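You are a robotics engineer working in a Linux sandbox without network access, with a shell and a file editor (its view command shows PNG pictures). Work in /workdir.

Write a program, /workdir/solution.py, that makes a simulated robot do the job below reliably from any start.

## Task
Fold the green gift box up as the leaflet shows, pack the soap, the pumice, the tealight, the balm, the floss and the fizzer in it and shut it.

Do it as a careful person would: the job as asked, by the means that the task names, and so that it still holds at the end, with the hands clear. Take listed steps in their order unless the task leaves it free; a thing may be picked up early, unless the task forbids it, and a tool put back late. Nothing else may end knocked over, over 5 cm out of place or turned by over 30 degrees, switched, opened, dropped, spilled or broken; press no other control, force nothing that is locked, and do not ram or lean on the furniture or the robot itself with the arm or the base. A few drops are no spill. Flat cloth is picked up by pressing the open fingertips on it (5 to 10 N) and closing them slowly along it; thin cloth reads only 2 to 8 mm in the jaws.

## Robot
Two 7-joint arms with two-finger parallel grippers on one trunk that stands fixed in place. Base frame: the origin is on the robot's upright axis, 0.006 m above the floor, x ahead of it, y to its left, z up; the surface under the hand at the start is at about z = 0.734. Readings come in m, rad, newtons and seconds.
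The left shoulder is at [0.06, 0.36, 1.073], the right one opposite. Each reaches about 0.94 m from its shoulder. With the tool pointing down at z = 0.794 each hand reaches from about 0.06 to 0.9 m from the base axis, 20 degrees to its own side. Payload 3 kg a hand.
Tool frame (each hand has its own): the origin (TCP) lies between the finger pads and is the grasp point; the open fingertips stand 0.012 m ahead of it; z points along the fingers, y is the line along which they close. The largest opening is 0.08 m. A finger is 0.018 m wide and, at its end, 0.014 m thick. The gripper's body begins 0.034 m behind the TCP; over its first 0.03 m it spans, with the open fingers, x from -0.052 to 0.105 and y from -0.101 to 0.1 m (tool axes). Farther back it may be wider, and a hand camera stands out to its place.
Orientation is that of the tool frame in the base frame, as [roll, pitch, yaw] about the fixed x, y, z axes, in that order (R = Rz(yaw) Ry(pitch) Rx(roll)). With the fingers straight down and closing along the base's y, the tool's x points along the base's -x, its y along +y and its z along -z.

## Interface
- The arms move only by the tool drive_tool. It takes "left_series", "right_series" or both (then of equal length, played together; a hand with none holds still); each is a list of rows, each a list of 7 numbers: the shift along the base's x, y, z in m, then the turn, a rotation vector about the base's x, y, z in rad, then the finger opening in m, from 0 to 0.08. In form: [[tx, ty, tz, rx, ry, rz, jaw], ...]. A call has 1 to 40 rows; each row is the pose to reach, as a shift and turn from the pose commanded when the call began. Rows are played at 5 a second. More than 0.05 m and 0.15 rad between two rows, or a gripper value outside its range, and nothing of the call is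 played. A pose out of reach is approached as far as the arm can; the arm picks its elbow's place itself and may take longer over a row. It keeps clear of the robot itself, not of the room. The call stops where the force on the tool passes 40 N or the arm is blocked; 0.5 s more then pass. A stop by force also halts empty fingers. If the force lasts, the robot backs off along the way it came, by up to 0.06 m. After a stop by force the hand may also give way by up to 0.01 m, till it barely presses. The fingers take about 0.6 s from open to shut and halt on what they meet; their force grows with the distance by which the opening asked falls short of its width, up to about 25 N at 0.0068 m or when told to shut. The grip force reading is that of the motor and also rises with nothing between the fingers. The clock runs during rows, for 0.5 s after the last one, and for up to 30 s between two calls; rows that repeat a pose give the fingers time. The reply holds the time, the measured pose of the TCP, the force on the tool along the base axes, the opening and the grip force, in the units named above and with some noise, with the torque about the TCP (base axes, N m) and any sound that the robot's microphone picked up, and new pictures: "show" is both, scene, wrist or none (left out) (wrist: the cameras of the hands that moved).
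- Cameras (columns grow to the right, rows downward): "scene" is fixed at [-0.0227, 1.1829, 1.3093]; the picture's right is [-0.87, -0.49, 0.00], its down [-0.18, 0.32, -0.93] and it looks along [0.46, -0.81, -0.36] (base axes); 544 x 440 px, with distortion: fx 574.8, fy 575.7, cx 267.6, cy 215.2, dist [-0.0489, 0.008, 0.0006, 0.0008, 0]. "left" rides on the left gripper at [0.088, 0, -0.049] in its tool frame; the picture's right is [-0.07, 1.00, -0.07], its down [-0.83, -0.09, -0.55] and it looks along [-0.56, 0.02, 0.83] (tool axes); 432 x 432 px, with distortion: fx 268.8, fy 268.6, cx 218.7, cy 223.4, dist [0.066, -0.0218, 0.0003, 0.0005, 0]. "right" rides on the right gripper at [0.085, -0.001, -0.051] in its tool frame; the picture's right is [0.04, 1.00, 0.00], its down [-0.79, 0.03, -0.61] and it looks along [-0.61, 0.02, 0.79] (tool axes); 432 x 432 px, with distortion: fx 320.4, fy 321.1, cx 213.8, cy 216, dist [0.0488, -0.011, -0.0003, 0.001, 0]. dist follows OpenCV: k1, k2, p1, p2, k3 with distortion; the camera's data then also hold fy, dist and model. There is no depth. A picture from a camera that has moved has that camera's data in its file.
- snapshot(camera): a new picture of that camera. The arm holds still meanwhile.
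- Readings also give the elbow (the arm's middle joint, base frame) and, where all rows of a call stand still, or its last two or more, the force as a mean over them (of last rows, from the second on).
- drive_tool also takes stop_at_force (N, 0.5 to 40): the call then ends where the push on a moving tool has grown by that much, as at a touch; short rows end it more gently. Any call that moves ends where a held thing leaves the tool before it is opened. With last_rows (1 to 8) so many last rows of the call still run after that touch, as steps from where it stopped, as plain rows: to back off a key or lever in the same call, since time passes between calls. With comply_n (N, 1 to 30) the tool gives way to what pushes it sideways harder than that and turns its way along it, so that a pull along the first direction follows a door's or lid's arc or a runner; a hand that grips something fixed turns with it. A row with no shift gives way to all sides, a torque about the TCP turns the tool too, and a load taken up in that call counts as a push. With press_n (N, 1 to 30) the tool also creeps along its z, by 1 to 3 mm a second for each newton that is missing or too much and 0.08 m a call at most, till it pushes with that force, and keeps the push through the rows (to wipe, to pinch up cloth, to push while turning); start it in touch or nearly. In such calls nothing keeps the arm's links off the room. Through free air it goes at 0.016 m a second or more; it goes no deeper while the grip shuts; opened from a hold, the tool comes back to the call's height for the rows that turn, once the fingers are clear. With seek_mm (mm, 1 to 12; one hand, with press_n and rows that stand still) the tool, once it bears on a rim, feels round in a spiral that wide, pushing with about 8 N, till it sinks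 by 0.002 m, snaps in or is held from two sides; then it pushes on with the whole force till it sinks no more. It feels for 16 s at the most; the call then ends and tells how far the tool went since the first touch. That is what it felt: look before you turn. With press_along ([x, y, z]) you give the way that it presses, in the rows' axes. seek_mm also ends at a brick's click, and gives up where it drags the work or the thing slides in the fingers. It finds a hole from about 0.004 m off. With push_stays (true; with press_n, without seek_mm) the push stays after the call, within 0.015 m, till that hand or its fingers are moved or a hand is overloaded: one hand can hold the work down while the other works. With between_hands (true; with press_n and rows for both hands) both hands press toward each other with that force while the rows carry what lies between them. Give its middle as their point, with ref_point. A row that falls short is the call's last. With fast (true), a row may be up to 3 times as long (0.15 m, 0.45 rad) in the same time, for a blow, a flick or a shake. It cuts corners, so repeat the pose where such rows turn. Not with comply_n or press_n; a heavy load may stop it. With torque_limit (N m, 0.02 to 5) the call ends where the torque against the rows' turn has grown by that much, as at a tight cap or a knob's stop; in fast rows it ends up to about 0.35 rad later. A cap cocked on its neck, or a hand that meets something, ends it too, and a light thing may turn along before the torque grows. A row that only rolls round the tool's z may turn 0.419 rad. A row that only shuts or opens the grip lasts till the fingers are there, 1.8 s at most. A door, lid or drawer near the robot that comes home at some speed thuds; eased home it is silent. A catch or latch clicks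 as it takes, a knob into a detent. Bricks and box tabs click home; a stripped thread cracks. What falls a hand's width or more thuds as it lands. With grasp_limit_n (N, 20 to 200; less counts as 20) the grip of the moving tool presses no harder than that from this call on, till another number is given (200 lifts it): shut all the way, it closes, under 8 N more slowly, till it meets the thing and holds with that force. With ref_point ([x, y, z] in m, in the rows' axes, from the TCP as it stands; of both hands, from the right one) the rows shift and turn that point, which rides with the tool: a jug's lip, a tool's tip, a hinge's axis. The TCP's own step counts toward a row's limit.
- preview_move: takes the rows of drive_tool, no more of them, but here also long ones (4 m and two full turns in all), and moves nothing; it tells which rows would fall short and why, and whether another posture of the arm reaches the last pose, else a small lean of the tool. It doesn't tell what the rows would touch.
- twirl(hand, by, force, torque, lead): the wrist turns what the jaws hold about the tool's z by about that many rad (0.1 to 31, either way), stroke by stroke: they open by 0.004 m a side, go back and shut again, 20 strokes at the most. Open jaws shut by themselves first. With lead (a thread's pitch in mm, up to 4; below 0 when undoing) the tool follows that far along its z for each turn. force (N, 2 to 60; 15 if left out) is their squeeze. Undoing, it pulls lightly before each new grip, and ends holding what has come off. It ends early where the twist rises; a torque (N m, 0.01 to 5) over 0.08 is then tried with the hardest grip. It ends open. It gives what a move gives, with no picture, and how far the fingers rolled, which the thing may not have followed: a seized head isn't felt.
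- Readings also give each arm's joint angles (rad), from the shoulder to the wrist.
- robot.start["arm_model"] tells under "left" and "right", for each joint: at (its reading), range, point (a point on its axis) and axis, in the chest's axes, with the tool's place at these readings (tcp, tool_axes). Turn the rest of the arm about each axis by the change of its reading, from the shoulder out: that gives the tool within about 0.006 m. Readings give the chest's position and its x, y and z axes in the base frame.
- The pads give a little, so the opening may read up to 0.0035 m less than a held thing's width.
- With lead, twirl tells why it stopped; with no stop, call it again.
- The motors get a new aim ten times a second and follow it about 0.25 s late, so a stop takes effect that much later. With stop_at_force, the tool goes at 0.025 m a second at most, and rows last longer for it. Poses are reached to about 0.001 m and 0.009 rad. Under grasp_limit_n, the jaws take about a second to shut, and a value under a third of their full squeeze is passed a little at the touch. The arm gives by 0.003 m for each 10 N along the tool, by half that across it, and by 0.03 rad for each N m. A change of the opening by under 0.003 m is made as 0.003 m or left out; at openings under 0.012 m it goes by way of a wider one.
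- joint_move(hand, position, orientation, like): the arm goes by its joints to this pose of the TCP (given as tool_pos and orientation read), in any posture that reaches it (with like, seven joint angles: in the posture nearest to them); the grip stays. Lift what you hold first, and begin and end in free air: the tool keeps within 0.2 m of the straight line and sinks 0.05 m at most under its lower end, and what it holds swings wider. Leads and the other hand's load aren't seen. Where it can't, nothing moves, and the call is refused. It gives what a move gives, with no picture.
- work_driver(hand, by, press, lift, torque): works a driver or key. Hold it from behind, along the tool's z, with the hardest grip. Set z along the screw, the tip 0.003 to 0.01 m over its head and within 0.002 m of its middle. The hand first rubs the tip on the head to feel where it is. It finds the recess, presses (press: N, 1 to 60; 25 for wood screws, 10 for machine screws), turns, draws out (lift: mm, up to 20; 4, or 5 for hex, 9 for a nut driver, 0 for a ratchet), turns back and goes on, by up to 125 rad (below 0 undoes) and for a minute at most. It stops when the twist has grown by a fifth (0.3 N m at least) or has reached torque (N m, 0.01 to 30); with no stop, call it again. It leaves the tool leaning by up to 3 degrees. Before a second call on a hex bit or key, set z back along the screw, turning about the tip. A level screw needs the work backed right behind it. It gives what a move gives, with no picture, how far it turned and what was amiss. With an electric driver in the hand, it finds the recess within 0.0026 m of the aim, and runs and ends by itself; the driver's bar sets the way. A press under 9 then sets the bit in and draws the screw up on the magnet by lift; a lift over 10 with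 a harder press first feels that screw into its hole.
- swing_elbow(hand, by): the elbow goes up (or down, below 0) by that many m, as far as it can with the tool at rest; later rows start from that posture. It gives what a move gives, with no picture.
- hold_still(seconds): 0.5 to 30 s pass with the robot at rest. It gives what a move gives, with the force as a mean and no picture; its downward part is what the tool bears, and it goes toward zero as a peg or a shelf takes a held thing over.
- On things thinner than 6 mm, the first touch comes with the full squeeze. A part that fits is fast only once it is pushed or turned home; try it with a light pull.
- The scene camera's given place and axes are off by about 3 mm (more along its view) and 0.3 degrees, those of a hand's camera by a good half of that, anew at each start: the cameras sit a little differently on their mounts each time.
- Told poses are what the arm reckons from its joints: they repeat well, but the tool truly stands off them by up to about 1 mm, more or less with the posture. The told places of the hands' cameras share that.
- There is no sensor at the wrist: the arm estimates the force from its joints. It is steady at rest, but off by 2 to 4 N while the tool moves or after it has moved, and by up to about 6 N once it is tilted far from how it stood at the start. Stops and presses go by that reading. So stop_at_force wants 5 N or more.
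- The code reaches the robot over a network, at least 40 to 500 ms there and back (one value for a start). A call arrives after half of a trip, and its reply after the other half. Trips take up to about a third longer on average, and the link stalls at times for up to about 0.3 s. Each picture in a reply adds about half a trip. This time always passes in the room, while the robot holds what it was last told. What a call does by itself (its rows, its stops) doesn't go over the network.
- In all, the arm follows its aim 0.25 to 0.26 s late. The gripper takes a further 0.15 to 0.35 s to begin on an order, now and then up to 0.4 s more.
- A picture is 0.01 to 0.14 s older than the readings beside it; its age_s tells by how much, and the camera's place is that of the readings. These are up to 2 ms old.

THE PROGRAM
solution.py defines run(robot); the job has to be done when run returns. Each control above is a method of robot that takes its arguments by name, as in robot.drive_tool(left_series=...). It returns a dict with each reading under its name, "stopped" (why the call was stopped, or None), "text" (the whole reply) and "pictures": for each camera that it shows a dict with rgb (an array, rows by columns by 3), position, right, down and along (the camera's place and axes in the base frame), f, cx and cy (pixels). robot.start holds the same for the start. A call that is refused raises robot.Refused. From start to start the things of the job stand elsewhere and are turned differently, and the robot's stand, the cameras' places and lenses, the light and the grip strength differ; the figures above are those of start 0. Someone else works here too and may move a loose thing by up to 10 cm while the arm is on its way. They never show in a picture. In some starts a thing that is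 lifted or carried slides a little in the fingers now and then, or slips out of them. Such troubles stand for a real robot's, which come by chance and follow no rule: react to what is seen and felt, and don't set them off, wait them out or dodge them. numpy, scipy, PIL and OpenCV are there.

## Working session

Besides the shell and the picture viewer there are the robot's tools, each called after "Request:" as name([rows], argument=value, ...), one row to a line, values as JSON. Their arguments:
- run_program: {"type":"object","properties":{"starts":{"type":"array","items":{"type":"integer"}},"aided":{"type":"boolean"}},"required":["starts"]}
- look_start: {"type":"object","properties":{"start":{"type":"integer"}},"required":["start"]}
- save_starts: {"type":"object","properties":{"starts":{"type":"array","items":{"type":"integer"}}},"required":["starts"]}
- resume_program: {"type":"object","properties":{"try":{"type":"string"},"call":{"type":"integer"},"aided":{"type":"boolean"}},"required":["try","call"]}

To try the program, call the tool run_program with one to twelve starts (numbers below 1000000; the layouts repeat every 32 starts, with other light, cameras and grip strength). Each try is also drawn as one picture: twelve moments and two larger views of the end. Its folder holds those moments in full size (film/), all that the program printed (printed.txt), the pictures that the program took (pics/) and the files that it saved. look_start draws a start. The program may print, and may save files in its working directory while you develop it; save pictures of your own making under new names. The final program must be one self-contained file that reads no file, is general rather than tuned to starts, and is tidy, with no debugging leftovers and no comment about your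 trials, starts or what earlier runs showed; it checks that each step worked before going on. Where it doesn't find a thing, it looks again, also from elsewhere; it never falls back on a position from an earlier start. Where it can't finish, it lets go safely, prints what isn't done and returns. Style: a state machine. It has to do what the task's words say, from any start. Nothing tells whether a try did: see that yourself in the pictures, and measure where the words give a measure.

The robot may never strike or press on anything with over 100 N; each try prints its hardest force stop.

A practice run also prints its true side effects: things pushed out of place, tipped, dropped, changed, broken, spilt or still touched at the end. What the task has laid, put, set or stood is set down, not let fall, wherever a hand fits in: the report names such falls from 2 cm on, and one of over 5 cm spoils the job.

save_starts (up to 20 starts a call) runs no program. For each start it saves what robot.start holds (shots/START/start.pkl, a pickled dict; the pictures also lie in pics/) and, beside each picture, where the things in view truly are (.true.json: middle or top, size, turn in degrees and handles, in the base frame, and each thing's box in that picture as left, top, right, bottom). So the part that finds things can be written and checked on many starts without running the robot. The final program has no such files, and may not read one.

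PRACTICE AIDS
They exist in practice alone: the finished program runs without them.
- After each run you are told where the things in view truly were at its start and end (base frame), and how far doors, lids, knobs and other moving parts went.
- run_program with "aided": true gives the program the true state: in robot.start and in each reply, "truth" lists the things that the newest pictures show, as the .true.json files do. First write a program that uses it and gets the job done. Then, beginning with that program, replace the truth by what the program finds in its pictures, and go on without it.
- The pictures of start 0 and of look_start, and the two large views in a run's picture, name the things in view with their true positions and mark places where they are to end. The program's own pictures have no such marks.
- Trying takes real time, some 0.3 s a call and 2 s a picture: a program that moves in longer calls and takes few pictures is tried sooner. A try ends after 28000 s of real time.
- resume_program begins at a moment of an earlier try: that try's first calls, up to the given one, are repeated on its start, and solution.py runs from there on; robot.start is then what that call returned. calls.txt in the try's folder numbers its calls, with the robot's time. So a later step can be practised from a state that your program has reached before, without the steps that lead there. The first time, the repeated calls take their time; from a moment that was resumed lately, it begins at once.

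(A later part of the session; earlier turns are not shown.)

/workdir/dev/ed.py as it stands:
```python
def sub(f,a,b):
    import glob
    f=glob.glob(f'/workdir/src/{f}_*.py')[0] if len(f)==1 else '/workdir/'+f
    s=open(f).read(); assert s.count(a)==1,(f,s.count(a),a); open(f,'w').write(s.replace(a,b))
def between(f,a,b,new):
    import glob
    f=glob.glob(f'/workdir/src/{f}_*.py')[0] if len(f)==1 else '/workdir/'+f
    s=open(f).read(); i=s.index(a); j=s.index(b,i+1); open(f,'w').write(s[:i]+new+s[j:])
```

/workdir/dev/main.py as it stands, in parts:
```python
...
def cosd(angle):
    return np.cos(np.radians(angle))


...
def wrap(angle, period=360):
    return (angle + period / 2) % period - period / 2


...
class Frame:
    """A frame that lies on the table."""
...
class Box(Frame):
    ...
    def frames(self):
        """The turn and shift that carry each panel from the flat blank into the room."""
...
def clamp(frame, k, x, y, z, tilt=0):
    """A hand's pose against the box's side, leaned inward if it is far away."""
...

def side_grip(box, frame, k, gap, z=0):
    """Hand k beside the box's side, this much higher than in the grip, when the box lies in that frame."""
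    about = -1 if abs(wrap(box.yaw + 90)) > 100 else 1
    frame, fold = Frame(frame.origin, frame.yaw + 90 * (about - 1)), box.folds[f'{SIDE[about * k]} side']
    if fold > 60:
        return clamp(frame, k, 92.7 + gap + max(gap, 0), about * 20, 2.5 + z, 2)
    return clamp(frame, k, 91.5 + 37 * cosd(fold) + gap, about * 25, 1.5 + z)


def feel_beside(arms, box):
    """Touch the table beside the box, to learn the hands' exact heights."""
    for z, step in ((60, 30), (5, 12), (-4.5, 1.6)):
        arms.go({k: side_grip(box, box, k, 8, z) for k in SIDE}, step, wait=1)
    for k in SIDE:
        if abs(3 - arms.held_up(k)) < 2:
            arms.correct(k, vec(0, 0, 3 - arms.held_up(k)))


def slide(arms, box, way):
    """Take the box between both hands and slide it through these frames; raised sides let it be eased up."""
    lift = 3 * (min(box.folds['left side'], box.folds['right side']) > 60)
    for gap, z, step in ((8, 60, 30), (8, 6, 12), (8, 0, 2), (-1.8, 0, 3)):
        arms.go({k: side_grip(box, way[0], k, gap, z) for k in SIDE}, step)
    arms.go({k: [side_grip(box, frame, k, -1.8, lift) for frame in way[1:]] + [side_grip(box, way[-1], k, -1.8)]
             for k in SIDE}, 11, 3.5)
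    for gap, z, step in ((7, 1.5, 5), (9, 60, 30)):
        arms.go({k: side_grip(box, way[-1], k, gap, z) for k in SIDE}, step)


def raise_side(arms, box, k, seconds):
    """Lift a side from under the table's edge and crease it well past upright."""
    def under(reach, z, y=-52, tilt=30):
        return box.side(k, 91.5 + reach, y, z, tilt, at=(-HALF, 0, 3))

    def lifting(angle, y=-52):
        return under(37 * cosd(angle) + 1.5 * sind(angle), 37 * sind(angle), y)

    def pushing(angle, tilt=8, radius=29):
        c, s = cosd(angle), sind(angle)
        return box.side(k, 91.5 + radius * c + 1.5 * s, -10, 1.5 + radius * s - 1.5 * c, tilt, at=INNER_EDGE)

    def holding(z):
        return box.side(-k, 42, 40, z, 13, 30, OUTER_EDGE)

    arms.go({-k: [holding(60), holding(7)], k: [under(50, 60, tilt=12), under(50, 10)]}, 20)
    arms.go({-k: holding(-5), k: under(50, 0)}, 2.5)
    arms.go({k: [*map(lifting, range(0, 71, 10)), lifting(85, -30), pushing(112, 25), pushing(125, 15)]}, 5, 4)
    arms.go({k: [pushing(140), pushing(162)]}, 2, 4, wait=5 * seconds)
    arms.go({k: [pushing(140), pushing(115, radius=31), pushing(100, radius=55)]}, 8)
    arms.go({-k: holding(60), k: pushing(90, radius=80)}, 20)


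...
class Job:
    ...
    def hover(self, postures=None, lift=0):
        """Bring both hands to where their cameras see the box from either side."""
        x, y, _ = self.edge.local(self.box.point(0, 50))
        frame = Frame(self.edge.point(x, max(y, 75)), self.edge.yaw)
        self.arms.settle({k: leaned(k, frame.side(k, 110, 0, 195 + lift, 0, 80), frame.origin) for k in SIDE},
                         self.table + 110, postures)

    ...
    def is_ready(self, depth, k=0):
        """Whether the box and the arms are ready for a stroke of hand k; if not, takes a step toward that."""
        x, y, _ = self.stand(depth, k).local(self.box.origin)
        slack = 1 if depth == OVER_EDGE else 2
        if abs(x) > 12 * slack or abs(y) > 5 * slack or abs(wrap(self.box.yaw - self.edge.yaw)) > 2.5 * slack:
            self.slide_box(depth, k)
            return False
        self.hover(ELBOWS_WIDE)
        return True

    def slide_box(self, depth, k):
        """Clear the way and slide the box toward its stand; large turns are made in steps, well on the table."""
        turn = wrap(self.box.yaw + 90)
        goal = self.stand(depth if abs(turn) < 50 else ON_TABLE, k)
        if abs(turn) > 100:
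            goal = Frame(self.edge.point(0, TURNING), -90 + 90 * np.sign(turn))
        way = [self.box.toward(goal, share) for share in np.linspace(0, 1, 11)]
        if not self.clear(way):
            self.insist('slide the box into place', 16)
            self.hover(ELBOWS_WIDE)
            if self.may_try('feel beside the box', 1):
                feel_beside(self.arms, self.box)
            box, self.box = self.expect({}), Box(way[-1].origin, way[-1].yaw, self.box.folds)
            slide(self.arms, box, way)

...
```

```bash
cd /workdir && cat runs/065*/log.txt | cut -c1-260
```

```text
> turn_ears 120 t222  box sup 0.84 err [0.6 1.1] 0.3 at [-0. 27.] 0 ls 94/92 lfe -34/-34 lbe -33/-34 rs 93/93 rfe -37/-36 rbe -36/-36
  feel_beside  F 0 0 

clamped [-0.9 -0.6  0.9] 0 True |[-2.6  1.8 -0.6] [-4. -1. -0.] |[1.3 1.9 0. ] [4. 2. 0.] {'ls': 92.0, 'rs': 92.8, 'rbe': -36.0, 'lbe': -33.5, 'lfe': -33.5, 'rfe': -36.0}
10 [-1.1  2.4  0.9] 0 True |[-2.5  1.7 -0.2] [-2. -1. -1.] |[ 1.3  1.7 -0.7] [5. 0. 1.] {'ls': 92.6, 'rs': 95.0, 'rbe': -36.0, 'lbe': -33.5, 'lfe': -33.5, 'rfe': -36.0}
30 [-0.4  6.4  0.9] 0 True |[-2.6  1.2 -0.2] [-1. -1. -1.] |[ 0.9  1.3 -0.2] [ 4. -0.  1.] {'rbe': -30.4, 'lbe': -28.8, 'ls': 96.6, 'rs': 98.1, 'rfe': -36.0}
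40 [-1.  13.4  0.9] 0 True |[-2.3  1.2  0.1] [-2. -1.  1.] |[ 0.5  1.  -0.2] [ 5. -0.  2.] {'rbe': -27.6, 'lbe': -26.1, 'ls': 98.5, 'rs': 99.1, 'rfe': -36.0}
50 [-0.8 23.5  0.9] 0 True |[-2.4  1.4  0.5] [-2. -1.  1.] |[ 0.5  1.3 -0.4] [ 4. -0.  0.] {'rbe': -27.4, 'lbe': -25.9, 'ls': 98.8, 'rs': 99.2, 'rfe': -36.0}
56 [-0.3 29.5  0.9] 0 True |[-2.   1.3  0.3] [-2.  0.  0.] |[ 0.9  1.4 -0.2] [2. 0. 0.] {'rbe': -27.9, 'lbe': -25.9, 'rs': 99.2, 'ls': 98.8, 'rfe': -36.0}
62 [-0.8 35.5  0.9] 0 True |[-2.1  1.3 -0.4] [-2. -1.  0.] |[ 0.9  1.8 -0.3] [2. 0. 0.] {'rbe': -27.8, 'lbe': -26.1, 'rs': 99.2, 'ls': 98.9, 'rfe': -36.0}
68 [-0.4 42.6  0.9] 0 True |[-1.8  1.5 -0.2] [-3.  0.  0.] |[ 0.8  2.  -0.2] [3. 1. 0.] {'rbe': -28.2, 'lbe': -26.1, 'ls': 99.0, 'rs': 99.5, 'rfe': -36.0}
74 [-0.8 47.5  0.9] 0 True |[-2.2  1.2 -0.1] [-2. -1. -1.] |[ 0.7  1.1 -0.5] [ 2. -1.  0.] {'rbe': -28.1, 'lbe': -26.1, 'rs': 99.5, 'ls': 99.0, 'rfe': -36.0}
82 [-0.5 55.6  0.9] 0 True |[-2.   1.3  0.4] [-4. -1. -1.] |[ 1.1  1.8 -0.5] [3. 1. 1.] {'rbe': -28.1, 'lbe': -26.1, 'ls': 99.0, 'rs': 99.5, 'rfe': -36.0}
down [-0.6 56.6  0.9] 0 True |[-2.1  1.8  0.5] [-5. -1.  1.] |[1.4 2.4 0.3] [4. 1. 2.] {'rbe': -26.5, 'lbe': -25.1, 'ls': 99.2, 'rs': 99.6, 'rfe': -36.0}
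open [-0.6 56.6  0.9] 0 True |[-0.5  1.4  0.3] [ 2.  0. -1.] |[-0.8  1.6  0. ] [-2.  2.  0.] {'rbe': -28.2, 'lbe': -26.1, 'rs': 92.9, 'ls': 92.1, 'rfe': -36.0}
end 175 274 cpu 2
```

```bash
cd /workdir/dev && python - <<'E'
from ed import *
between('e',"def side_grip(","def feel_beside",'''def side_grip(box, frame, k, gap, z=0):
    """Hand k beside the box's side, this much higher than in the grip, when the box lies in that frame."""
    about = -1 if abs(wrap(box.yaw + 90)) > 100 else 1
    frame, fold = Frame(frame.origin, frame.yaw + 90 * (about - 1)), box.folds[f'{SIDE[about * k]} side']
    y = 45 if min(box.folds['left side'], box.folds['right side']) > 60 else 25 * about    # raised sides are slippery,
    if fold > 60:                                                                          # so push on the back ears
        return clamp(frame, k, 93 + gap + max(gap, 0), y, 2.5 + z, 2)
    return clamp(frame, k, 91.5 + 37 * cosd(fold) + gap, y, 1.5 + z)


''')
between('e',"def slide(","def raise_side",'''def slide(arms, box, way):
    """Take the box between both hands and slide it through these frames."""
    for gap, z, step in ((8, 60, 30), (8, 6, 12), (8, 0, 2), (-1.8, 0, 3)):
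        arms.go({k: side_grip(box, way[0], k, gap, z) for k in SIDE}, step)
    arms.go({k: [side_grip(box, frame, k, -1.8) for frame in way] for k in SIDE}, 11, 3.5, wait=1)
    for gap, z, step in ((7, 1.5, 5), (9, 60, 30)):
        arms.go({k: side_grip(box, way[-1], k, gap, z) for k in SIDE}, step)


''')
between('g',"        slack = 1 if depth","    def slide_box",'''        slack = (1 if depth == OVER_EDGE else 2) * max(1, self.tries['slide the box into place'] / 3)
        if abs(x) > 12 * slack or abs(y) > 5 * slack or abs(wrap(self.box.yaw - self.edge.yaw)) > 2.5 * slack:
            self.slide_box(depth, k)
            return False
        del self.tries['slide the box into place']
        self.hover(ELBOWS_WIDE)
        return True

''')
sub('g',"'slide the box into place', 16)","'slide the box into place', 9)")
E
./use ""
```

```text
(no output)
```

Request:
run_program(starts=[40,62,44,45,48,49,51,52], aided=true)

```text
start 40: the program ran to its end; ended at 792 s after 377 calls; force stops 0; side effects: none; picture: runs/066_start40/film.png
truly, at the start (base frame, m): green gift box middle [0.599, -0.145, 0.742], turned -67.0 degrees; soap middle [0.765, -0.337, 0.751], turned 108.0 degrees; green gift box inside top [0.601, -0.145, 0.744], turned -67.0 degrees; pumice middle [0.682, -0.324, 0.75], turned 88.0 degrees; tealight middle [0.842, 0.001, 0.749], turned -4.0 degrees; balm middle [0.623, 0.154, 0.75], turned 162.0 degrees; floss middle [0.533, -0.41, 0.749], turned -66.0 degrees; fizzer middle [0.544, 0.057, 0.751], turned 165.0 degrees; green gift box left side middle [0.556, -0.043, 0.742], turned to 0.0 degrees (shut 90.0, open 0.0); green gift box left front ear middle [0.479, -0.076, 0.742], turned to 0.0 degrees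 (shut 90.0, open 0.0); green gift box left back ear middle [0.632, -0.011, 0.742], turned to 0.0 degrees (shut 90.0, open 0.0); green gift box front wall middle [0.523, -0.178, 0.742], turned to -0.0 degrees (shut 90.0, open 0.0); green gift box wall top middle [0.502, -0.186, 0.742], turned to -0.0 degrees (shut 90.0, open 0.0); green gift box left lid wing middle [0.711, 0.012, 0.742], turned to 0.0 degrees (shut 90.0, open 0.0); green gift box right front ear middle [0.565, -0.28, 0.742], turned to 0.0 degrees (shut 90.0, open 0.0); green gift box inner wall middle [0.482, -0.195, 0.742], turned to 0.0 degrees (shut 90.0, open 0.0)
truly, at the end (base frame, m): green gift box middle [0.571, -0.006, 0.742], turned -94.0 degrees; green gift box inside top [0.573, -0.007, 0.744], turned -94.0 degrees; green gift box right lid wing middle [0.569, -0.094, 0.767], turned to 86.8 degrees (shut 90.0, open 0.0); green gift box left lid wing middle [0.582, 0.081, 0.767], turned to 87.5 degrees (shut 90.0, open 0.0); green gift box right side middle [0.565, -0.098, 0.761], turned to 89.0 degrees (shut 90.0, open 0.0); green gift box left side middle [0.578, 0.084, 0.761], turned to 91.4 degrees (shut 90.0, open 0.0); green gift box lid middle [0.578, -0.007, 0.781], turned to 92.5 degrees (shut 90.0, open 0.0); green gift box back wall middle [0.636, -0.011, 0.761], turned to 86.5 degrees (shut 90.0, open 0.0); green gift box wall top middle [0.51, -0.002, 0.78], turned to 91.4 degrees (shut 90.0, open 0.0); green gift box lid flap middle [0.518, -0.003, 0.768], turned to 86.4 degrees (shut 90.0, open 0.0); green gift box inner wall middle [0.514, -0.002, 0.762], turned to 87.5 degrees (shut 90.0, open 0.0); green gift box front wall middle [0.507, -0.002, 0.761], turned to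 89.2 degrees (shut 90.0, open 0.0)
truly, parts that move: green gift box left side turns from 90 (shut) to 0 (open) degrees: 0 at the start, 0 to 153.9 on the way, 91.4 at the end; green gift box left front ear turns from 90 (shut) to 0 (open) degrees: 0 at the start, -57.7 to 163.4 on the way, 89.5 at the end; green gift box left back ear turns from 90 (shut) to 0 (open) degrees: 0 at the start, -57.7 to 163.2 on the way, 89.3 at the end; green gift box front wall turns from 90 (shut) to 0 (open) degrees: -0 at the start, -0.1 to 91.6 on the way, 89.2 at the end; green gift box wall top turns from 90 (shut) to 0 (open) degrees: -0 at the start, -0 to 98.7 on the way, 91.4 at the end; green gift box left lid wing turns from 90 (shut) to 0 (open) degrees: 0 at the start, 0 to 103.4 on the way, 87.5 at the end; green gift box right front ear turns from 90 (shut) to 0 (open) degrees: 0 at the start, -64.7 to 160.4 on the way, 89.5 at the end; green gift box inner wall turns from 90 (shut) to 0 (open) degrees: 0 at the start, 0 to 106.9 on the way, 87.5 at the end

start 62: the program ran to its end; ended at 744 s after 368 calls; force stops 0; side effects: none; picture: runs/066_start62/film.png
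truly, at the start (base frame, m): green gift box middle [0.666, 0.097, 0.745], turned -173.0 degrees; soap middle [0.71, 0.418, 0.753], turned 74.0 degrees; green gift box inside top [0.666, 0.095, 0.747], turned -173.0 degrees; pumice middle [0.636, 0.398, 0.754], turned 129.0 degrees; tealight middle [0.558, 0.283, 0.752], turned 169.0 degrees; balm middle [0.847, -0.201, 0.753], turned 175.0 degrees; floss middle [0.592, -0.197, 0.753], turned 11.0 degrees; fizzer middle [0.847, 0.031, 0.752], turned 46.0 degrees; green gift box right lid wing middle [0.585, -0.078, 0.745], turned to 0.0 degrees (shut 90.0, open 0.0); green gift box right back ear middle [0.566, 0.002, 0.745], turned to 0.0 degrees (shut 90.0, open 0.0); green gift box lid flap middle [0.694, -0.137, 0.745], turned to 0.0 degrees (shut 90.0, open 0.0); green gift box lid middle [0.685, -0.064, 0.745], turned to -0.0 degrees (shut 90.0, open 0.0); green gift box back wall middle [0.676, 0.014, 0.745], turned to -0.0 degrees (shut 90.0, open 0.0); green gift box right front ear middle [0.547, 0.167, 0.745], turned to 0.0 degrees (shut 90.0, open 0.0); green gift box inner wall middle [0.651, 0.223, 0.745], turned to 0.0 degrees (shut 90.0, open 0.0); green gift box right side middle [0.556, 0.084, 0.745], turned to 0.0 degrees (shut 90.0, open 0.0)
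truly, at the end (base frame, m): green gift box middle [0.584, 0.003, 0.745], turned -84.0 degrees; green gift box inside top [0.585, 0.003, 0.747], turned -84.0 degrees; green gift box right lid wing middle [0.598, -0.084, 0.77], turned to 86.7 degrees (shut 90.0, open 0.0); green gift box left lid wing middle [0.578, 0.091, 0.77], turned to 87.5 degrees (shut 90.0, open 0.0); green gift box right side middle [0.594, -0.088, 0.764], turned to 88.9 degrees (shut 90.0, open 0.0); green gift box left side middle [0.574, 0.094, 0.764], turned to 91.5 degrees (shut 90.0, open 0.0); green gift box lid middle [0.591, 0.004, 0.784], turned to 92.6 degrees (shut 90.0, open 0.0); green gift box back wall middle [0.648, 0.01, 0.764], turned to 86.5 degrees (shut 90.0, open 0.0); green gift box wall top middle [0.523, -0.003, 0.783], turned to 90.3 degrees (shut 90.0, open 0.0); green gift box lid flap middle [0.531, -0.003, 0.77], turned to 86.1 degrees (shut 90.0, open 0.0); green gift box inner wall middle [0.527, -0.003, 0.764], turned to 88.8 degrees (shut 90.0, open 0.0); green gift box front wall middle [0.52, -0.004, 0.764], turned to 89.2 degrees (shut 90.0, open 0.0)
truly, parts that move: green gift box right lid wing turns from 90 (shut) to 0 (open) degrees: 0 at the start, -0.1 to 103.9 on the way, 86.7 at the end; green gift box right back ear turns from 90 (shut) to 0 (open) degrees: 0 at the start, -59 to 152.7 on the way, 89.2 at the end; green gift box lid flap turns from 90 (shut) to 0 (open) degrees: 0 at the start, -9.1 to 105.4 on the way, 86.1 at the end; green gift box lid turns from 90 (shut) to 0 (open) degrees: -0 at the start, -0.4 to 92.6 on the way, 92.6 at the end; green gift box back wall turns from 90 (shut) to 0 (open) degrees: -0 at the start,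 -0.1 to 90.7 on the way, 86.5 at the end; green gift box right front ear turns from 90 (shut) to 0 (open) degrees: 0 at the start, -59.1 to 160.6 on the way, 89.5 at the end; green gift box inner wall turns from 90 (shut) to 0 (open) degrees: 0 at the start, 0 to 108.3 on the way, 88.8 at the end; green gift box right side turns from 90 (shut) to 0 (open) degrees: 0 at the start, 0 to 154.3 on the way, 88.9 at the end

start 44: the program ran to its end; ended at 825 s after 399 calls; force stops 0; side effects: none; picture: runs/066_start44/film.png
truly, at the start (base frame, m): green gift box middle [0.564, 0.056, 0.732], turned -104.0 degrees; soap middle [0.499, 0.283, 0.74], turned 65.0 degrees; green gift box inside top [0.566, 0.055, 0.734], turned -104.0 degrees; pumice middle [0.52, -0.213, 0.74], turned -32.0 degrees; tealight middle [0.475, -0.163, 0.739], turned -155.0 degrees; balm middle [0.394, -0.063, 0.739], turned 64.0 degrees; floss middle [0.607, 0.25, 0.739], turned -40.0 degrees; fizzer middle [0.529, 0.406, 0.74], turned 105.0 degrees; green gift box right side middle [0.537, -0.052, 0.732], turned to 0.0 degrees (shut 90.0, open 0.0); green gift box right back ear middle [0.618, -0.071, 0.732], turned to 0.0 degrees (shut 90.0, open 0.0); green gift box right front ear middle [0.456, -0.031, 0.732], turned to 0.0 degrees (shut 90.0, open 0.0); green gift box right lid wing middle [0.699, -0.082, 0.732], turned to 0.0 degrees (shut 90.0, open 0.0); green gift box back wall middle [0.645, 0.036, 0.732], turned to -0.0 degrees (shut 90.0, open 0.0); green gift box left front ear middle [0.509, 0.183, 0.732], turned to 0.0 degrees (shut 90.0, open 0.0); green gift box left side middle [0.591, 0.163, 0.732], turned to 0.0 degrees (shut 90.0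, open 0.0); green gift box lid middle [0.721, 0.017, 0.732], turned to -0.0 degrees (shut 90.0, open 0.0)
truly, at the end (base frame, m): green gift box inside top [0.464, 0.011, 0.734], turned -84.0 degrees; green gift box right lid wing middle [0.477, -0.076, 0.757], turned to 86.8 degrees (shut 90.0, open 0.0); green gift box left lid wing middle [0.457, 0.098, 0.757], turned to 87.6 degrees (shut 90.0, open 0.0); green gift box right side middle [0.472, -0.081, 0.751], turned to 89.0 degrees (shut 90.0, open 0.0); green gift box left side middle [0.453, 0.101, 0.751], turned to 91.5 degrees (shut 90.0, open 0.0); green gift box lid middle [0.47, 0.011, 0.771], turned to 92.5 degrees (shut 90.0, open 0.0); green gift box back wall middle [0.527, 0.018, 0.751], turned to 86.5 degrees (shut 90.0, open 0.0); green gift box wall top middle [0.402, 0.004, 0.77], turned to 91.3 degrees (shut 90.0, open 0.0); green gift box lid flap middle [0.41, 0.005, 0.757], turned to 86.3 degrees (shut 90.0, open 0.0); green gift box inner wall middle [0.406, 0.004, 0.751], turned to 87.6 degrees (shut 90.0, open 0.0); green gift box front wall middle [0.398, 0.003, 0.751], turned to 89.2 degrees (shut 90.0, open 0.0); leaflet middle [0.934, 0.082, 0.863], turned -76.0 degrees
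truly, parts that move: green gift box right side turns from 90 (shut) to 0 (open) degrees: 0 at the start, 0 to 155.8 on the way, 89 at the end; green gift box right back ear turns from 90 (shut) to 0 (open) degrees: 0 at the start, -63.7 to 154.4 on the way, 89.2 at the end; green gift box right front ear turns from 90 (shut) to 0 (open) degrees: 0 at the start, -63.7 to 161.1 on the way, 89.5 at the end; green gift box right lid wing turns from 90 (shut) to 0 (open) degrees: 0 at the start, -0.1 to 102.9 on the way, 86.8 at the end; green gift box back wall turns from 90 (shut) to 0 (open) degrees: -0 at the start, -0.1 to 90.7 on the way, 86.5 at the end; green gift box left front ear turns from 90 (shut) to 0 (open) degrees: 0 at the start, -63.6 to 163.2 on the way, 89.5 at the end; green gift box left side turns from 90 (shut) to 0 (open) degrees: 0 at the start, 0 to 155.7 on the way, 91.5 at the end; green gift box lid turns from 90 (shut) to 0 (open) degrees: -0 at the start, -0.6 to 92.5 on the way, 92.5 at the end

start 45: the program ran to its end; ended at 797 s after 405 calls; force stops 0; side effects: none; picture: runs/066_start45/film.png
truly, at the start (base frame, m): green gift box middle [0.533, -0.126, 0.747], turned -80.0 degrees; soap middle [0.725, -0.306, 0.755], turned -114.0 degrees; green gift box inside top [0.534, -0.126, 0.748], turned -80.0 degrees; pumice middle [0.543, -0.299, 0.754], turned 10.0 degrees; tealight middle [0.62, 0.235, 0.753], turned 91.0 degrees; balm middle [0.585, 0.107, 0.755], turned -56.0 degrees; floss middle [0.64, -0.297, 0.754], turned -60.0 degrees; fizzer middle [0.437, 0.213, 0.755], turned 12.0 degrees; green gift box right front ear middle [0.468, -0.249, 0.747], turned to 0.0 degrees (shut 90.0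, open 0.0); green gift box right side middle [0.551, -0.236, 0.747], turned to 0.0 degrees (shut 90.0, open 0.0); green gift box wall top middle [0.428, -0.144, 0.747], turned to -0.0 degrees (shut 90.0, open 0.0); green gift box front wall middle [0.451, -0.14, 0.747], turned to -0.0 degrees (shut 90.0, open 0.0); green gift box inner wall middle [0.407, -0.148, 0.747], turned to -0.0 degrees (shut 90.0, open 0.0); green gift box right back ear middle [0.632, -0.221, 0.747], turned to 0.0 degrees (shut 90.0, open 0.0); green gift box left lid wing middle [0.677, 0.0, 0.747], turned to 0.0 degrees (shut 90.0, open 0.0); green gift box back wall middle [0.615, -0.113, 0.747], turned to -0.0 degrees (shut 90.0, open 0.0)
truly, at the end (base frame, m): green gift box middle [0.492, 0.004, 0.747], turned -88.0 degrees; green gift box inside top [0.493, 0.004, 0.748], turned -88.0 degrees; green gift box left lid wing middle [0.494, 0.092, 0.772], turned to 87.3 degrees (shut 90.0, open 0.0); green gift box right lid wing middle [0.499, -0.084, 0.772], turned to 86.8 degrees (shut 90.0, open 0.0); green gift box left side middle [0.489, 0.095, 0.766], turned to 90.7 degrees (shut 90.0, open 0.0); green gift box right side middle [0.494, -0.088, 0.766], turned to 89.2 degrees (shut 90.0, open 0.0); green gift box lid middle [0.499, 0.004, 0.786], turned to 92.8 degrees (shut 90.0, open 0.0); green gift box back wall middle [0.557, 0.005, 0.766], turned to 86.5 degrees (shut 90.0, open 0.0); green gift box left front ear middle [0.429, 0.07, 0.765], turned to 89.5 degrees (shut 90.0, open 0.0); green gift box wall top middle [0.431, 0.002, 0.785], turned to 92.2 degrees (shut 90.0, open 0.0); green gift box lid flap middle [0.439, 0.002, 0.772], turned to 86.2 degrees (shut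 90.0, open 0.0); green gift box inner wall middle [0.435, 0.002, 0.766], turned to 86.8 degrees (shut 90.0, open 0.0); green gift box front wall middle [0.427, 0.002, 0.766], turned to 89.2 degrees (shut 90.0, open 0.0); leaflet middle [0.933, -0.1, 0.878], turned -81.0 degrees
truly, parts that move: green gift box right front ear turns from 90 (shut) to 0 (open) degrees: 0 at the start, -61.6 to 157.6 on the way, 89.5 at the end; green gift box right side turns from 90 (shut) to 0 (open) degrees: 0 at the start, 0 to 155.1 on the way, 89.2 at the end; green gift box wall top turns from 90 (shut) to 0 (open) degrees: -0 at the start, -0 to 98.1 on the way, 92.2 at the end; green gift box front wall turns from 90 (shut) to 0 (open) degrees: -0 at the start, -0.1 to 91.6 on the way, 89.2 at the end; green gift box inner wall turns from 90 (shut) to 0 (open) degrees: -0 at the start, -0 to 109.5 on the way, 86.8 at the end; green gift box right back ear turns from 90 (shut) to 0 (open) degrees: 0 at the start, -61.5 to 154.8 on the way, 89.2 at the end; green gift box left lid wing turns from 90 (shut) to 0 (open) degrees: 0 at the start, 0 to 103.6 on the way, 87.3 at the end; green gift box back wall turns from 90 (shut) to 0 (open) degrees: -0 at the start, -0.1 to 90.7 on the way, 86.5 at the end

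start 48: the program ran to its end; ended at 724 s after 345 calls; force stops 0; side effects: none; picture: runs/066_start48/film.png
truly, at the start (base frame, m): green gift box middle [0.604, -0.101, 0.733], turned -95.0 degrees; soap middle [0.529, 0.118, 0.741], turned -40.0 degrees; green gift box inside top [0.606, -0.101, 0.735], turned -95.0 degrees; pumice middle [0.63, 0.13, 0.741], turned 143.0 degrees; tealight middle [0.516, 0.259, 0.739], turned -149.0 degrees; balm middle [0.512, -0.301, 0.741], turned 144.0 degrees; floss middle [0.535, -0.394, 0.74], turned -70.0 degrees; fizzer middle [0.713, -0.391, 0.741], turned -1.0 degrees; green gift box right front ear middle [0.51, -0.203, 0.733], turned to 0.0 degrees (shut 90.0, open 0.0); green gift box left front ear middle [0.531, 0.017, 0.733], turned to 0.0 degrees (shut 90.0, open 0.0); green gift box left side middle [0.615, 0.009, 0.733], turned to 0.0 degrees (shut 90.0, open 0.0); green gift box right side middle [0.594, -0.211, 0.733], turned to 0.0 degrees (shut 90.0, open 0.0); green gift box left back ear middle [0.697, 0.001, 0.733], turned to 0.0 degrees (shut 90.0, open 0.0); green gift box wall top middle [0.499, -0.091, 0.733], turned to -0.0 degrees (shut 90.0, open 0.0); green gift box front wall middle [0.522, -0.093, 0.733], turned to -0.0 degrees (shut 90.0, open 0.0); green gift box inner wall middle [0.477, -0.089, 0.733], turned to 0.0 degrees (shut 90.0, open 0.0)
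truly, at the end (base frame, m): green gift box middle [0.545, 0.002, 0.733], turned -86.0 degrees; green gift box inside top [0.547, 0.002, 0.735], turned -86.0 degrees; green gift box right lid wing middle [0.556, -0.086, 0.758], turned to 86.7 degrees (shut 90.0, open 0.0); green gift box left lid wing middle [0.543, 0.089, 0.758], turned to 87.3 degrees (shut 90.0, open 0.0); green gift box right side middle [0.552, -0.09, 0.752], turned to 88.9 degrees (shut 90.0, open 0.0); green gift box left side middle [0.538, 0.093, 0.752], turned to 90.8 degrees (shut 90.0, open 0.0); green gift box lid middle [0.552, 0.002, 0.771], turned to 93.1 degrees (shut 90.0, open 0.0); green gift box back wall middle [0.61, 0.006, 0.752], turned to 86.6 degrees (shut 90.0, open 0.0); green gift box wall top middle [0.484, -0.003, 0.771], turned to 89.9 degrees (shut 90.0, open 0.0); green gift box lid flap middle [0.492, -0.002, 0.757], turned to 85.9 degrees (shut 90.0, open 0.0); green gift box inner wall middle [0.488, -0.003, 0.752], turned to 89.0 degrees (shut 90.0, open 0.0); green gift box front wall middle [0.481, -0.003, 0.752], turned to 89.2 degrees (shut 90.0, open 0.0)
truly, parts that move: green gift box right front ear turns from 90 (shut) to 0 (open) degrees: 0 at the start, -65.9 to 159.9 on the way, 89.5 at the end; green gift box left front ear turns from 90 (shut) to 0 (open) degrees: 0 at the start, -67.2 to 158 on the way, 89.5 at the end; green gift box left side turns from 90 (shut) to 0 (open) degrees: 0 at the start, 0 to 156.9 on the way, 90.8 at the end; green gift box right side turns from 90 (shut) to 0 (open) degrees: 0 at the start, 0 to 156.4 on the way, 88.9 at the end; green gift box left back ear turns from 90 (shut) to 0 (open) degrees: 0 at the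 start, -67.2 to 157 on the way, 89.3 at the end; green gift box wall top turns from 90 (shut) to 0 (open) degrees: -0 at the start, -0 to 98.2 on the way, 89.9 at the end; green gift box front wall turns from 90 (shut) to 0 (open) degrees: -0 at the start, -0.1 to 91.5 on the way, 89.2 at the end; green gift box inner wall turns from 90 (shut) to 0 (open) degrees: 0 at the start, 0 to 110.2 on the way, 89 at the end

start 49: the program ran to its end; ended at 752 s after 352 calls; force stops 0; side effects: none; picture: runs/066_start49/film.png
truly, at the start (base frame, m): green gift box middle [0.569, -0.122, 0.749], turned -115.0 degrees; soap middle [0.525, 0.188, 0.757], turned -48.0 degrees; green gift box inside top [0.57, -0.122, 0.75], turned -115.0 degrees; pumice middle [0.657, 0.094, 0.757], turned 162.0 degrees; tealight middle [0.518, -0.451, 0.755], turned -109.0 degrees; balm middle [0.643, -0.445, 0.756], turned -27.0 degrees; floss middle [0.766, 0.099, 0.757], turned 136.0 degrees; fizzer middle [0.534, -0.382, 0.758], turned -7.0 degrees; green gift box left front ear middle [0.539, 0.014, 0.749], turned to 0.0 degrees (shut 90.0, open 0.0); green gift box inner wall middle [0.453, -0.068, 0.749], turned to -0.0 degrees (shut 90.0, open 0.0); green gift box wall top middle [0.473, -0.077, 0.749], turned to -0.0 degrees (shut 90.0, open 0.0); green gift box right side middle [0.522, -0.222, 0.749], turned to 0.0 degrees (shut 90.0, open 0.0); green gift box front wall middle [0.493, -0.086, 0.749], turned to -0.0 degrees (shut 90.0, open 0.0); green gift box right back ear middle [0.597, -0.256, 0.749], turned to 0.0 degrees (shut 90.0, open 0.0); green gift box left side middle [0.615, -0.021, 0.749], turned to 0.0 degrees (shut 90.0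, open 0.0); green gift box right front ear middle [0.446, -0.186, 0.749], turned to -0.0 degrees (shut 90.0, open 0.0)
truly, at the end (base frame, m): green gift box middle [0.573, -0.003, 0.749], turned -92.0 degrees; green gift box inside top [0.575, -0.003, 0.75], turned -92.0 degrees; green gift box right lid wing middle [0.575, -0.091, 0.774], turned to 86.8 degrees (shut 90.0, open 0.0); green gift box left lid wing middle [0.581, 0.084, 0.774], turned to 87.5 degrees (shut 90.0, open 0.0); green gift box right side middle [0.57, -0.095, 0.768], turned to 89.0 degrees (shut 90.0, open 0.0); green gift box left side middle [0.577, 0.088, 0.768], turned to 91.5 degrees (shut 90.0, open 0.0); green gift box lid middle [0.581, -0.004, 0.788], turned to 92.6 degrees (shut 90.0, open 0.0); green gift box back wall middle [0.639, -0.006, 0.768], turned to 86.5 degrees (shut 90.0, open 0.0); green gift box wall top middle [0.512, -0.001, 0.787], turned to 91.2 degrees (shut 90.0, open 0.0); green gift box lid flap middle [0.521, -0.001, 0.774], turned to 86.3 degrees (shut 90.0, open 0.0); green gift box inner wall middle [0.516, -0.001, 0.768], turned to 87.7 degrees (shut 90.0, open 0.0); green gift box front wall middle [0.509, -0.001, 0.768], turned to 89.2 degrees (shut 90.0, open 0.0)
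truly, parts that move: green gift box left front ear turns from 90 (shut) to 0 (open) degrees: 0 at the start, -62.4 to 164 on the way, 89.5 at the end; green gift box inner wall turns from 90 (shut) to 0 (open) degrees: -0 at the start, -0 to 110 on the way, 87.7 at the end; green gift box wall top turns from 90 (shut) to 0 (open) degrees: -0 at the start, -0 to 98.6 on the way, 91.2 at the end; green gift box right side turns from 90 (shut) to 0 (open) degrees: 0 at the start, 0 to 155.9 on the way, 89 at the end; green gift box front wall turns from 90 (shut) to 0 (open) degrees: -0 at the start, -0.1 to 91.6 on the way, 89.2 at the end; green gift box right back ear turns from 90 (shut) to 0 (open) degrees: 0 at the start, -64.1 to 153.4 on the way, 89.2 at the end; green gift box left side turns from 90 (shut) to 0 (open) degrees: 0 at the start, 0 to 155.3 on the way, 91.5 at the end; green gift box right front ear turns from 90 (shut) to 0 (open) degrees: -0 at the start, -64.2 to 158.1 on the way, 89.5 at the end

start 51: the program ran to its end; ended at 731 s after 362 calls; force stops 0; side effects: none; picture: runs/066_start51/film.png
truly, at the start (base frame, m): green gift box middle [0.565, -0.031, 0.734], turned -100.0 degrees; soap middle [0.672, -0.333, 0.742], turned 102.0 degrees; green gift box inside top [0.567, -0.032, 0.736], turned -100.0 degrees; pumice middle [0.579, -0.227, 0.742], turned 72.0 degrees; tealight middle [0.66, 0.302, 0.741], turned -25.0 degrees; balm middle [0.728, 0.171, 0.741], turned -53.0 degrees; floss middle [0.481, -0.212, 0.741], turned 156.0 degrees; fizzer middle [0.659, 0.139, 0.743], turned 39.0 degrees; green gift box right front ear middle [0.463, -0.125, 0.734], turned to 0.0 degrees (shut 90.0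, open 0.0); green gift box right side middle [0.545, -0.14, 0.734], turned to 0.0 degrees (shut 90.0, open 0.0); green gift box right back ear middle [0.627, -0.155, 0.734], turned to 0.0 degrees (shut 90.0, open 0.0); green gift box left side middle [0.586, 0.078, 0.734], turned to 0.0 degrees (shut 90.0, open 0.0); green gift box front wall middle [0.484, -0.016, 0.734], turned to -0.0 degrees (shut 90.0, open 0.0); green gift box left front ear middle [0.503, 0.093, 0.734], turned to 0.0 degrees (shut 90.0, open 0.0); green gift box wall top middle [0.462, -0.012, 0.734], turned to -0.0 degrees (shut 90.0, open 0.0); green gift box inner wall middle [0.44, -0.008, 0.734], turned to -0.0 degrees (shut 90.0, open 0.0)
truly, at the end (base frame, m): green gift box middle [0.547, -0.001, 0.734], turned -91.0 degrees; green gift box inside top [0.549, -0.001, 0.736], turned -91.0 degrees; green gift box left lid wing middle [0.554, 0.086, 0.758], turned to 87.3 degrees (shut 90.0, open 0.0); green gift box right lid wing middle [0.55, -0.089, 0.758], turned to 86.9 degrees (shut 90.0, open 0.0); green gift box left back ear middle [0.61, 0.067, 0.753], turned to 89.3 degrees (shut 90.0, open 0.0); green gift box left side middle [0.55, 0.09, 0.754], turned to 90.8 degrees (shut 90.0, open 0.0); green gift box right side middle [0.545, -0.093, 0.754], turned to 89.3 degrees (shut 90.0, open 0.0); green gift box lid middle [0.554, -0.001, 0.772], turned to 93.5 degrees (shut 90.0, open 0.0); green gift box back wall middle [0.613, -0.003, 0.754], turned to 86.6 degrees (shut 90.0, open 0.0); green gift box wall top middle [0.486, 0.0, 0.772], turned to 91.4 degrees (shut 90.0, open 0.0); green gift box lid flap middle [0.495, 0.0, 0.757], turned to 85.5 degrees (shut 90.0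, open 0.0); green gift box inner wall middle [0.49, 0.0, 0.754], turned to 87.5 degrees (shut 90.0, open 0.0); green gift box front wall middle [0.483, 0.001, 0.754], turned to 89.2 degrees (shut 90.0, open 0.0); leaflet middle [1.018, -0.06, 0.866], turned -102.0 degrees
truly, parts that move: green gift box right front ear turns from 90 (shut) to 0 (open) degrees: 0 at the start, -58.1 to 162.1 on the way, 89.5 at the end; green gift box right side turns from 90 (shut) to 0 (open) degrees: 0 at the start, 0 to 154 on the way, 89.3 at the end; green gift box right back ear turns from 90 (shut) to 0 (open) degrees: 0 at the start, -58 to 155 on the way, 89.2 at the end; green gift box left side turns from 90 (shut) to 0 (open) degrees: 0 at the start, 0 to 157.2 on the way, 90.8 at the end; green gift box front wall turns from 90 (shut) to 0 (open) degrees: -0 at the start, -0 to 91.6 on the way, 89.2 at the end; green gift box left front ear turns from 90 (shut) to 0 (open) degrees: 0 at the start, -68.3 to 156.9 on the way, 89.5 at the end; green gift box wall top turns from 90 (shut) to 0 (open) degrees: -0 at the start, -0 to 98.5 on the way, 91.4 at the end; green gift box inner wall turns from 90 (shut) to 0 (open) degrees: -0 at the start, -0 to 109.4 on the way, 87.5 at the end

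start 52: the program ran to its end; ended at 794 s after 362 calls; force stops 0; side effects: none; picture: runs/066_start52/film.png
truly, at the start (base frame, m): green gift box middle [0.527, -0.048, 0.746], turned -103.0 degrees; soap middle [0.483, -0.313, 0.753], turned 163.0 degrees; green gift box inside top [0.529, -0.049, 0.748], turned -103.0 degrees; pumice middle [0.649, -0.24, 0.754], turned 141.0 degrees; tealight middle [0.515, 0.183, 0.752], turned 81.0 degrees; balm middle [0.49, 0.355, 0.754], turned 45.0 degrees; floss middle [0.464, -0.232, 0.753], turned -71.0 degrees; fizzer middle [0.461, 0.12, 0.754], turned -156.0 degrees; green gift box left side middle [0.553, 0.059, 0.746], turned to 0.0 degrees (shut 90.0, open 0.0); green gift box left front ear middle [0.471, 0.079, 0.746], turned to 0.0 degrees (shut 90.0, open 0.0); green gift box left back ear middle [0.633, 0.04, 0.746], turned to 0.0 degrees (shut 90.0, open 0.0); green gift box right lid wing middle [0.663, -0.185, 0.746], turned to 0.0 degrees (shut 90.0, open 0.0); green gift box right back ear middle [0.582, -0.175, 0.746], turned to 0.0 degrees (shut 90.0, open 0.0); green gift box right side middle [0.502, -0.156, 0.746], turned to 0.0 degrees (shut 90.0, open 0.0); green gift box left lid wing middle [0.71, 0.012, 0.746], turned to 0.0 degrees (shut 90.0, open 0.0); green gift box front wall middle [0.446, -0.029, 0.746], turned to -0.0 degrees (shut 90.0, open 0.0)
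truly, at the end (base frame, m): green gift box inside top [0.523, 0.004, 0.748], turned -91.0 degrees; green gift box left lid wing middle [0.527, 0.092, 0.771], turned to 87.5 degrees (shut 90.0, open 0.0); green gift box right lid wing middle [0.524, -0.084, 0.771], turned to 86.8 degrees (shut 90.0, open 0.0); green gift box left side middle [0.523, 0.095, 0.766], turned to 91.5 degrees (shut 90.0, open 0.0); green gift box right side middle [0.519, -0.087, 0.766], turned to 89.3 degrees (shut 90.0, open 0.0); green gift box lid middle [0.528, 0.004, 0.785], turned to 92.7 degrees (shut 90.0, open 0.0); green gift box back wall middle [0.586, 0.003, 0.766], turned to 86.5 degrees (shut 90.0, open 0.0); green gift box wall top middle [0.46, 0.005, 0.784], turned to 91.8 degrees (shut 90.0, open 0.0); green gift box lid flap middle [0.468, 0.005, 0.771], turned to 84.6 degrees (shut 90.0, open 0.0); green gift box inner wall middle [0.463, 0.005, 0.766], turned to 88.9 degrees (shut 90.0, open 0.0); green gift box front wall middle [0.457, 0.005, 0.766], turned to 89.3 degrees (shut 90.0, open 0.0); leaflet middle [0.989, 0.099, 0.878], turned -83.0 degrees
truly, parts that move: green gift box left side turns from 90 (shut) to 0 (open) degrees: 0 at the start, 0 to 156.1 on the way, 91.5 at the end; green gift box left front ear turns from 90 (shut) to 0 (open) degrees: 0 at the start, -64.8 to 163.2 on the way, 89.5 at the end; green gift box left back ear turns from 90 (shut) to 0 (open) degrees: 0 at the start, -64.8 to 154.5 on the way, 89.3 at the end; green gift box right lid wing turns from 90 (shut) to 0 (open) degrees: 0 at the start, -0.3 to 103.8 on the way, 86.8 at the end; green gift box right back ear turns from 90 (shut) to 0 (open) degrees: 0 at the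 start, -65.7 to 152.6 on the way, 89.2 at the end; green gift box right side turns from 90 (shut) to 0 (open) degrees: 0 at the start, 0 to 156.4 on the way, 89.3 at the end; green gift box left lid wing turns from 90 (shut) to 0 (open) degrees: 0 at the start, -0.3 to 103.7 on the way, 87.5 at the end; green gift box front wall turns from 90 (shut) to 0 (open) degrees: -0 at the start, -0.1 to 91.6 on the way, 89.3 at the end
```

```bash
cd /workdir/dev && ./s 8
```

```text
== 066_start40
> feel_table 19 t16  table 740.9 [0.741, 0.744] 462.0 -94.8 [0.97, 0.95, 0.95, 0.92, 0.90, 0.79]
 28 [-1 err [ 0.5 -0.2 -0.1]][1 err [ 0.   0.2 -0.2]]37 
raise_sides: it found no way there; nothing moved
> raise_sides 46 t60raise_sides: it found no way there; nothing moved
 52 fizz balm pumi teal 98 FEEL_B SLIDE 114 RAISE_-1 126 RAISE_1 137 140 SLIDE 151 FOLD_E1 164 FOLD_E-1 177 SLIDE 188 
   LEFT 203 roll_front
 click ROLL_F-1 LOCK_F-1 210 213 CREASE1 231 CREASE-1 247 CREASE1 261 264 soap 280 pumi 294 teal 308 balm 322 flos 336 fizz 350 353LOWER_-1(F6,27) TUCK_F-1 PRESS_-1 
> check_lid 372 t786  box sup 0.84 err [-0.1 -1.1] -0.1 at [ -2. 109.] 1 ba 89/86 li 90/92 fl 90 lw 74/88 rw 40/87
The box is folded, packed and shut.
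end 377 791 cpu 40
== 066_start44
> feel_table 19 t16  table 730.7 [0.731, 0.734] 349.5 -84.0 [0.99, 0.99, 0.96, 0.95, 0.85, 0.79]
 28 [-1 err [-0.4 -0.  -0.1]][1 err [ 0.2  0.3 -0.8]]37 balm teal pumi flos 84 FEEL_B SLIDE 100 RAISE_-1 112 SLIDE 123 RAISE_1 134 137 SLIDE 148 FOLD_E1 161 SLIDE 173 FOLD_E-1 186 SLIDE 197 
   LEFT 212 roll_front
 ROLL_F-1 click LOCK_F-1(F2,26) 219 222 SLIDE 233 CREASE1 251 CREASE-1 267 CREASE-1 280 283 soap 300 pumi 314 teal 328 balm 342 flos 357 fizz 372 375LOWER_-1(F6,31) TUCK_F-1 PRESS_-1 
> check_lid 394 t819  box sup 0.72 err [-0.1  0.8] 0.4 at [  1. 113.] 0 ba 85/86 li 93/92 fl 90 lw 75/88 rw 76/87
The box is folded, packed and shut.
end 399 825 cpu 44
== 066_start45
> feel_table 19 t15  table 745.5 [0.745, 0.748] 384.0 -88.8 [0.99, 0.96, 0.94, 0.93, 0.92, 0.84]
 28 
check_hands: it found no way there; nothing moved
 38 
check_hands: it found no way there; nothing moved
 48 [-1 err [-0.7 -0.4  0.2]][1 err [ 0.   0.4 -1. ]]57 fizz pumi balm teal 103 FEEL_B SLIDE 119 RAISE_-1 131 RAISE_1 142 145 SLIDE 156 FOLD_E1 169 FOLD_E-1 182 SLIDE 193 
   LEFT 207 roll_front
   LEFT 209 roll_front
 ROLL_F-1 click LOCK_F-1 216 219 CREASE1 237 CREASE-1 253 CREASE-1 266 269 soap 285 pumi 300 teal 314 balm 328 flos 
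   LEFT 339
pack: stopped in row 7 (right hand): the held thing left the tool
 344 flos 364 fizz 378 381LOWER_-1(F5,29) TUCK_F-1 PRESS_-1 
> check_lid 400 t791  box sup 0.83 err [-0.8  0.1] -0.5 at [ -2. 107.] 0 ba 89/86 li 90/93 fl 90 lw 72/87 rw 72/87
The box is folded, packed and shut.
end 405 797 cpu 43
== 066_start48
> feel_table 19 t16  table 731.4 [0.732, 0.735] 432.0 -87.4 [0.99, 0.98, 0.96, 0.96, 0.91, 0.91]
 28 [-1 err [ 0.2  0.2 -0.7]][1 err [-0.5  0.1 -0.2]]37 soap pumi 63 FEEL_B SLIDE 79 RAISE_-1 91 RAISE_1 102 105 SLIDE 116 FOLD_E1 129 FOLD_E-1 142 SLIDE 153 
   LEFT 165 roll_front
 ROLL_F-1 click LOCK_F-1(F3,26) 175 178 CREASE1 196 CREASE-1 212 CREASE-1 225 228 soap 245 pumi 260 teal 274 balm 288 flos 303 fizz 318 321LOWER_1(F28,6) TUCK_F1 PRESS_1 
> check_lid 340 t718  box sup 0.73 err [-1.3 -1.5] 0.1 at [  5. 112.] 1 ba 92/87 li 87/93 fl 90 lw 72/87 rw 108/87
The box is folded, packed and shut.
end 345 724 cpu 39
== 066_start49
> feel_table 19 t14  table 747.7 [0.747, 0.75] 457.5 -92.6 [0.96, 0.95, 0.92, 0.88, 0.86, 0.83]
 28 [-1 err [-0.6  0.1 -0.1]][1 err [0.  0.2 0.1]]37 soap pumi flos 74 FEEL_B SLIDE 90 RAISE_-1 103 RAISE_1 114 117 SLIDE 128 FOLD_E1 141 FOLD_E-1 154 SLIDE 165 ROLL_F-1 click LOCK_F-1 186 189 CREASE1 
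> crease_lid 207 t429  box sup 0.69 err [-0.5 -0.7] 0.7 at [ -0. 112.] 0 ba 43 li 3/0 fl 0/2 lw -7/0 rw 84/56
 CREASE-1 223 CREASE1 236 239 soap 255 pumi 269 teal 283 balm 297 flos 311 fizz 325 328LOWER_-1(F4,28) TUCK_F-1 PRESS_-1 
> check_lid 347 t746  box sup 0.81 err [ 0.4 -1.4] 0.0 at [ -1. 116.] 1 ba 91/86 li 88/93 fl 90 lw 76/88 rw 39/87
The box is folded, packed and shut.
end 352 752 cpu 40
== 066_start51
> feel_table 19 t14  table 733.0 [0.733, 0.736] 433.5 -91.4 [0.98, 0.97, 0.89, 0.87, 0.84, 0.79]
 28 [-1 err [-0.3 -0.4 -0.2]][1 err [ 0.1  0.4 -0.2]]37 flos pumi fizz balm 83 FEEL_B SLIDE 99 RAISE_-1 111 RAISE_1 123 126 SLIDE 137 FOLD_E1 150 FOLD_E-1 163 SLIDE 174 ROLL_F-1 click LOCK_F-1 195 198 CREASE1 216 CREASE-1 232 CREASE1 245 248 soap 264 pumi 279 teal 293 balm 307 flos 321 fizz 335 338LOWER_-1(F5,27) TUCK_F-1 PRESS_-1 
> check_lid 357 t726  box sup 0.83 err [ 0.1 -1.5] -0.5 at [ -0. 114.] -0 ba 92/87 li 88/94 fl 90 lw 72/87 rw 72/87
The box is folded, packed and shut.
end 362 731 cpu 40
== 066_start52
> feel_table 19 t17  table 745.1 [0.745, 0.748] 408.0 -91.4 [0.98, 0.97, 0.97, 0.91, 0.90, 0.83]
 28 [-1 err [ 0.2 -0.5 -0.2]][1 err [0.9 0.6 0. ]]37 flos fizz teal pumi 84 FEEL_B SLIDE 100 RAISE_-1 113 RAISE_1 124 127 SLIDE 138 FOLD_E1 151 FOLD_E-1 164 SLIDE 175 ROLL_F-1 click LOCK_F-1 196 199 CREASE1 217 CREASE-1 
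> crease_lid 233 t506  box sup 0.67 err [ 0.3 -1.3] 0.5 at [ -0. 110.] -0 ba 41 li 3/0 fl -3/0 lw 47/57 rw 48/57
 CREASE1 246 249 soap 265 pumi 279 teal 293 balm 307 flos 321 fizz 335 338LOWER_-1(F8,30) TUCK_F-1 PRESS_-1 
> check_lid 357 t787  box sup 0.74 err [ 0.5 -0. ] 0.0 at [ -7. 113.] 0 ba 85/86 li 94/93 fl 90 lw 72/88 rw 117/87
The box is folded, packed and shut.
end 362 793 cpu 40
== 066_start62
> feel_table 19 t16  table 743.8 [0.744, 0.747] 487.5 -84.0 [0.99, 0.97, 0.93, 0.92, 0.89, 0.85]
 28 [-1 err [ 0.1 -0.2 -0.1]][1 err [-0.1 -0.5 -0.2]]37 flos fizz balm 73 FEEL_B SLIDE 89 SLIDE 104 RAISE_-1 116 RAISE_1 127 130 SLIDE 141 FOLD_E1 154 FOLD_E-1 167 SLIDE 178 
   LEFT 194 roll_front
 ROLL_F-1 click LOCK_F-1 200 203 CREASE1 221 CREASE-1 237 CREASE-1 250 253 soap 270 pumi 284 teal 298 balm 312 flos 326 fizz 341 344LOWER_1(F29,7) TUCK_F1 PRESS_1 
> check_lid 363 t739  box sup 0.88 err [-0.5 -1.2] 0.2 at [ 8. 96.] 0 ba 85/86 li 94/93 fl 90 lw 115/88 rw 114/87
The box is folded, packed and shut.
end 368 744 cpu 40
```

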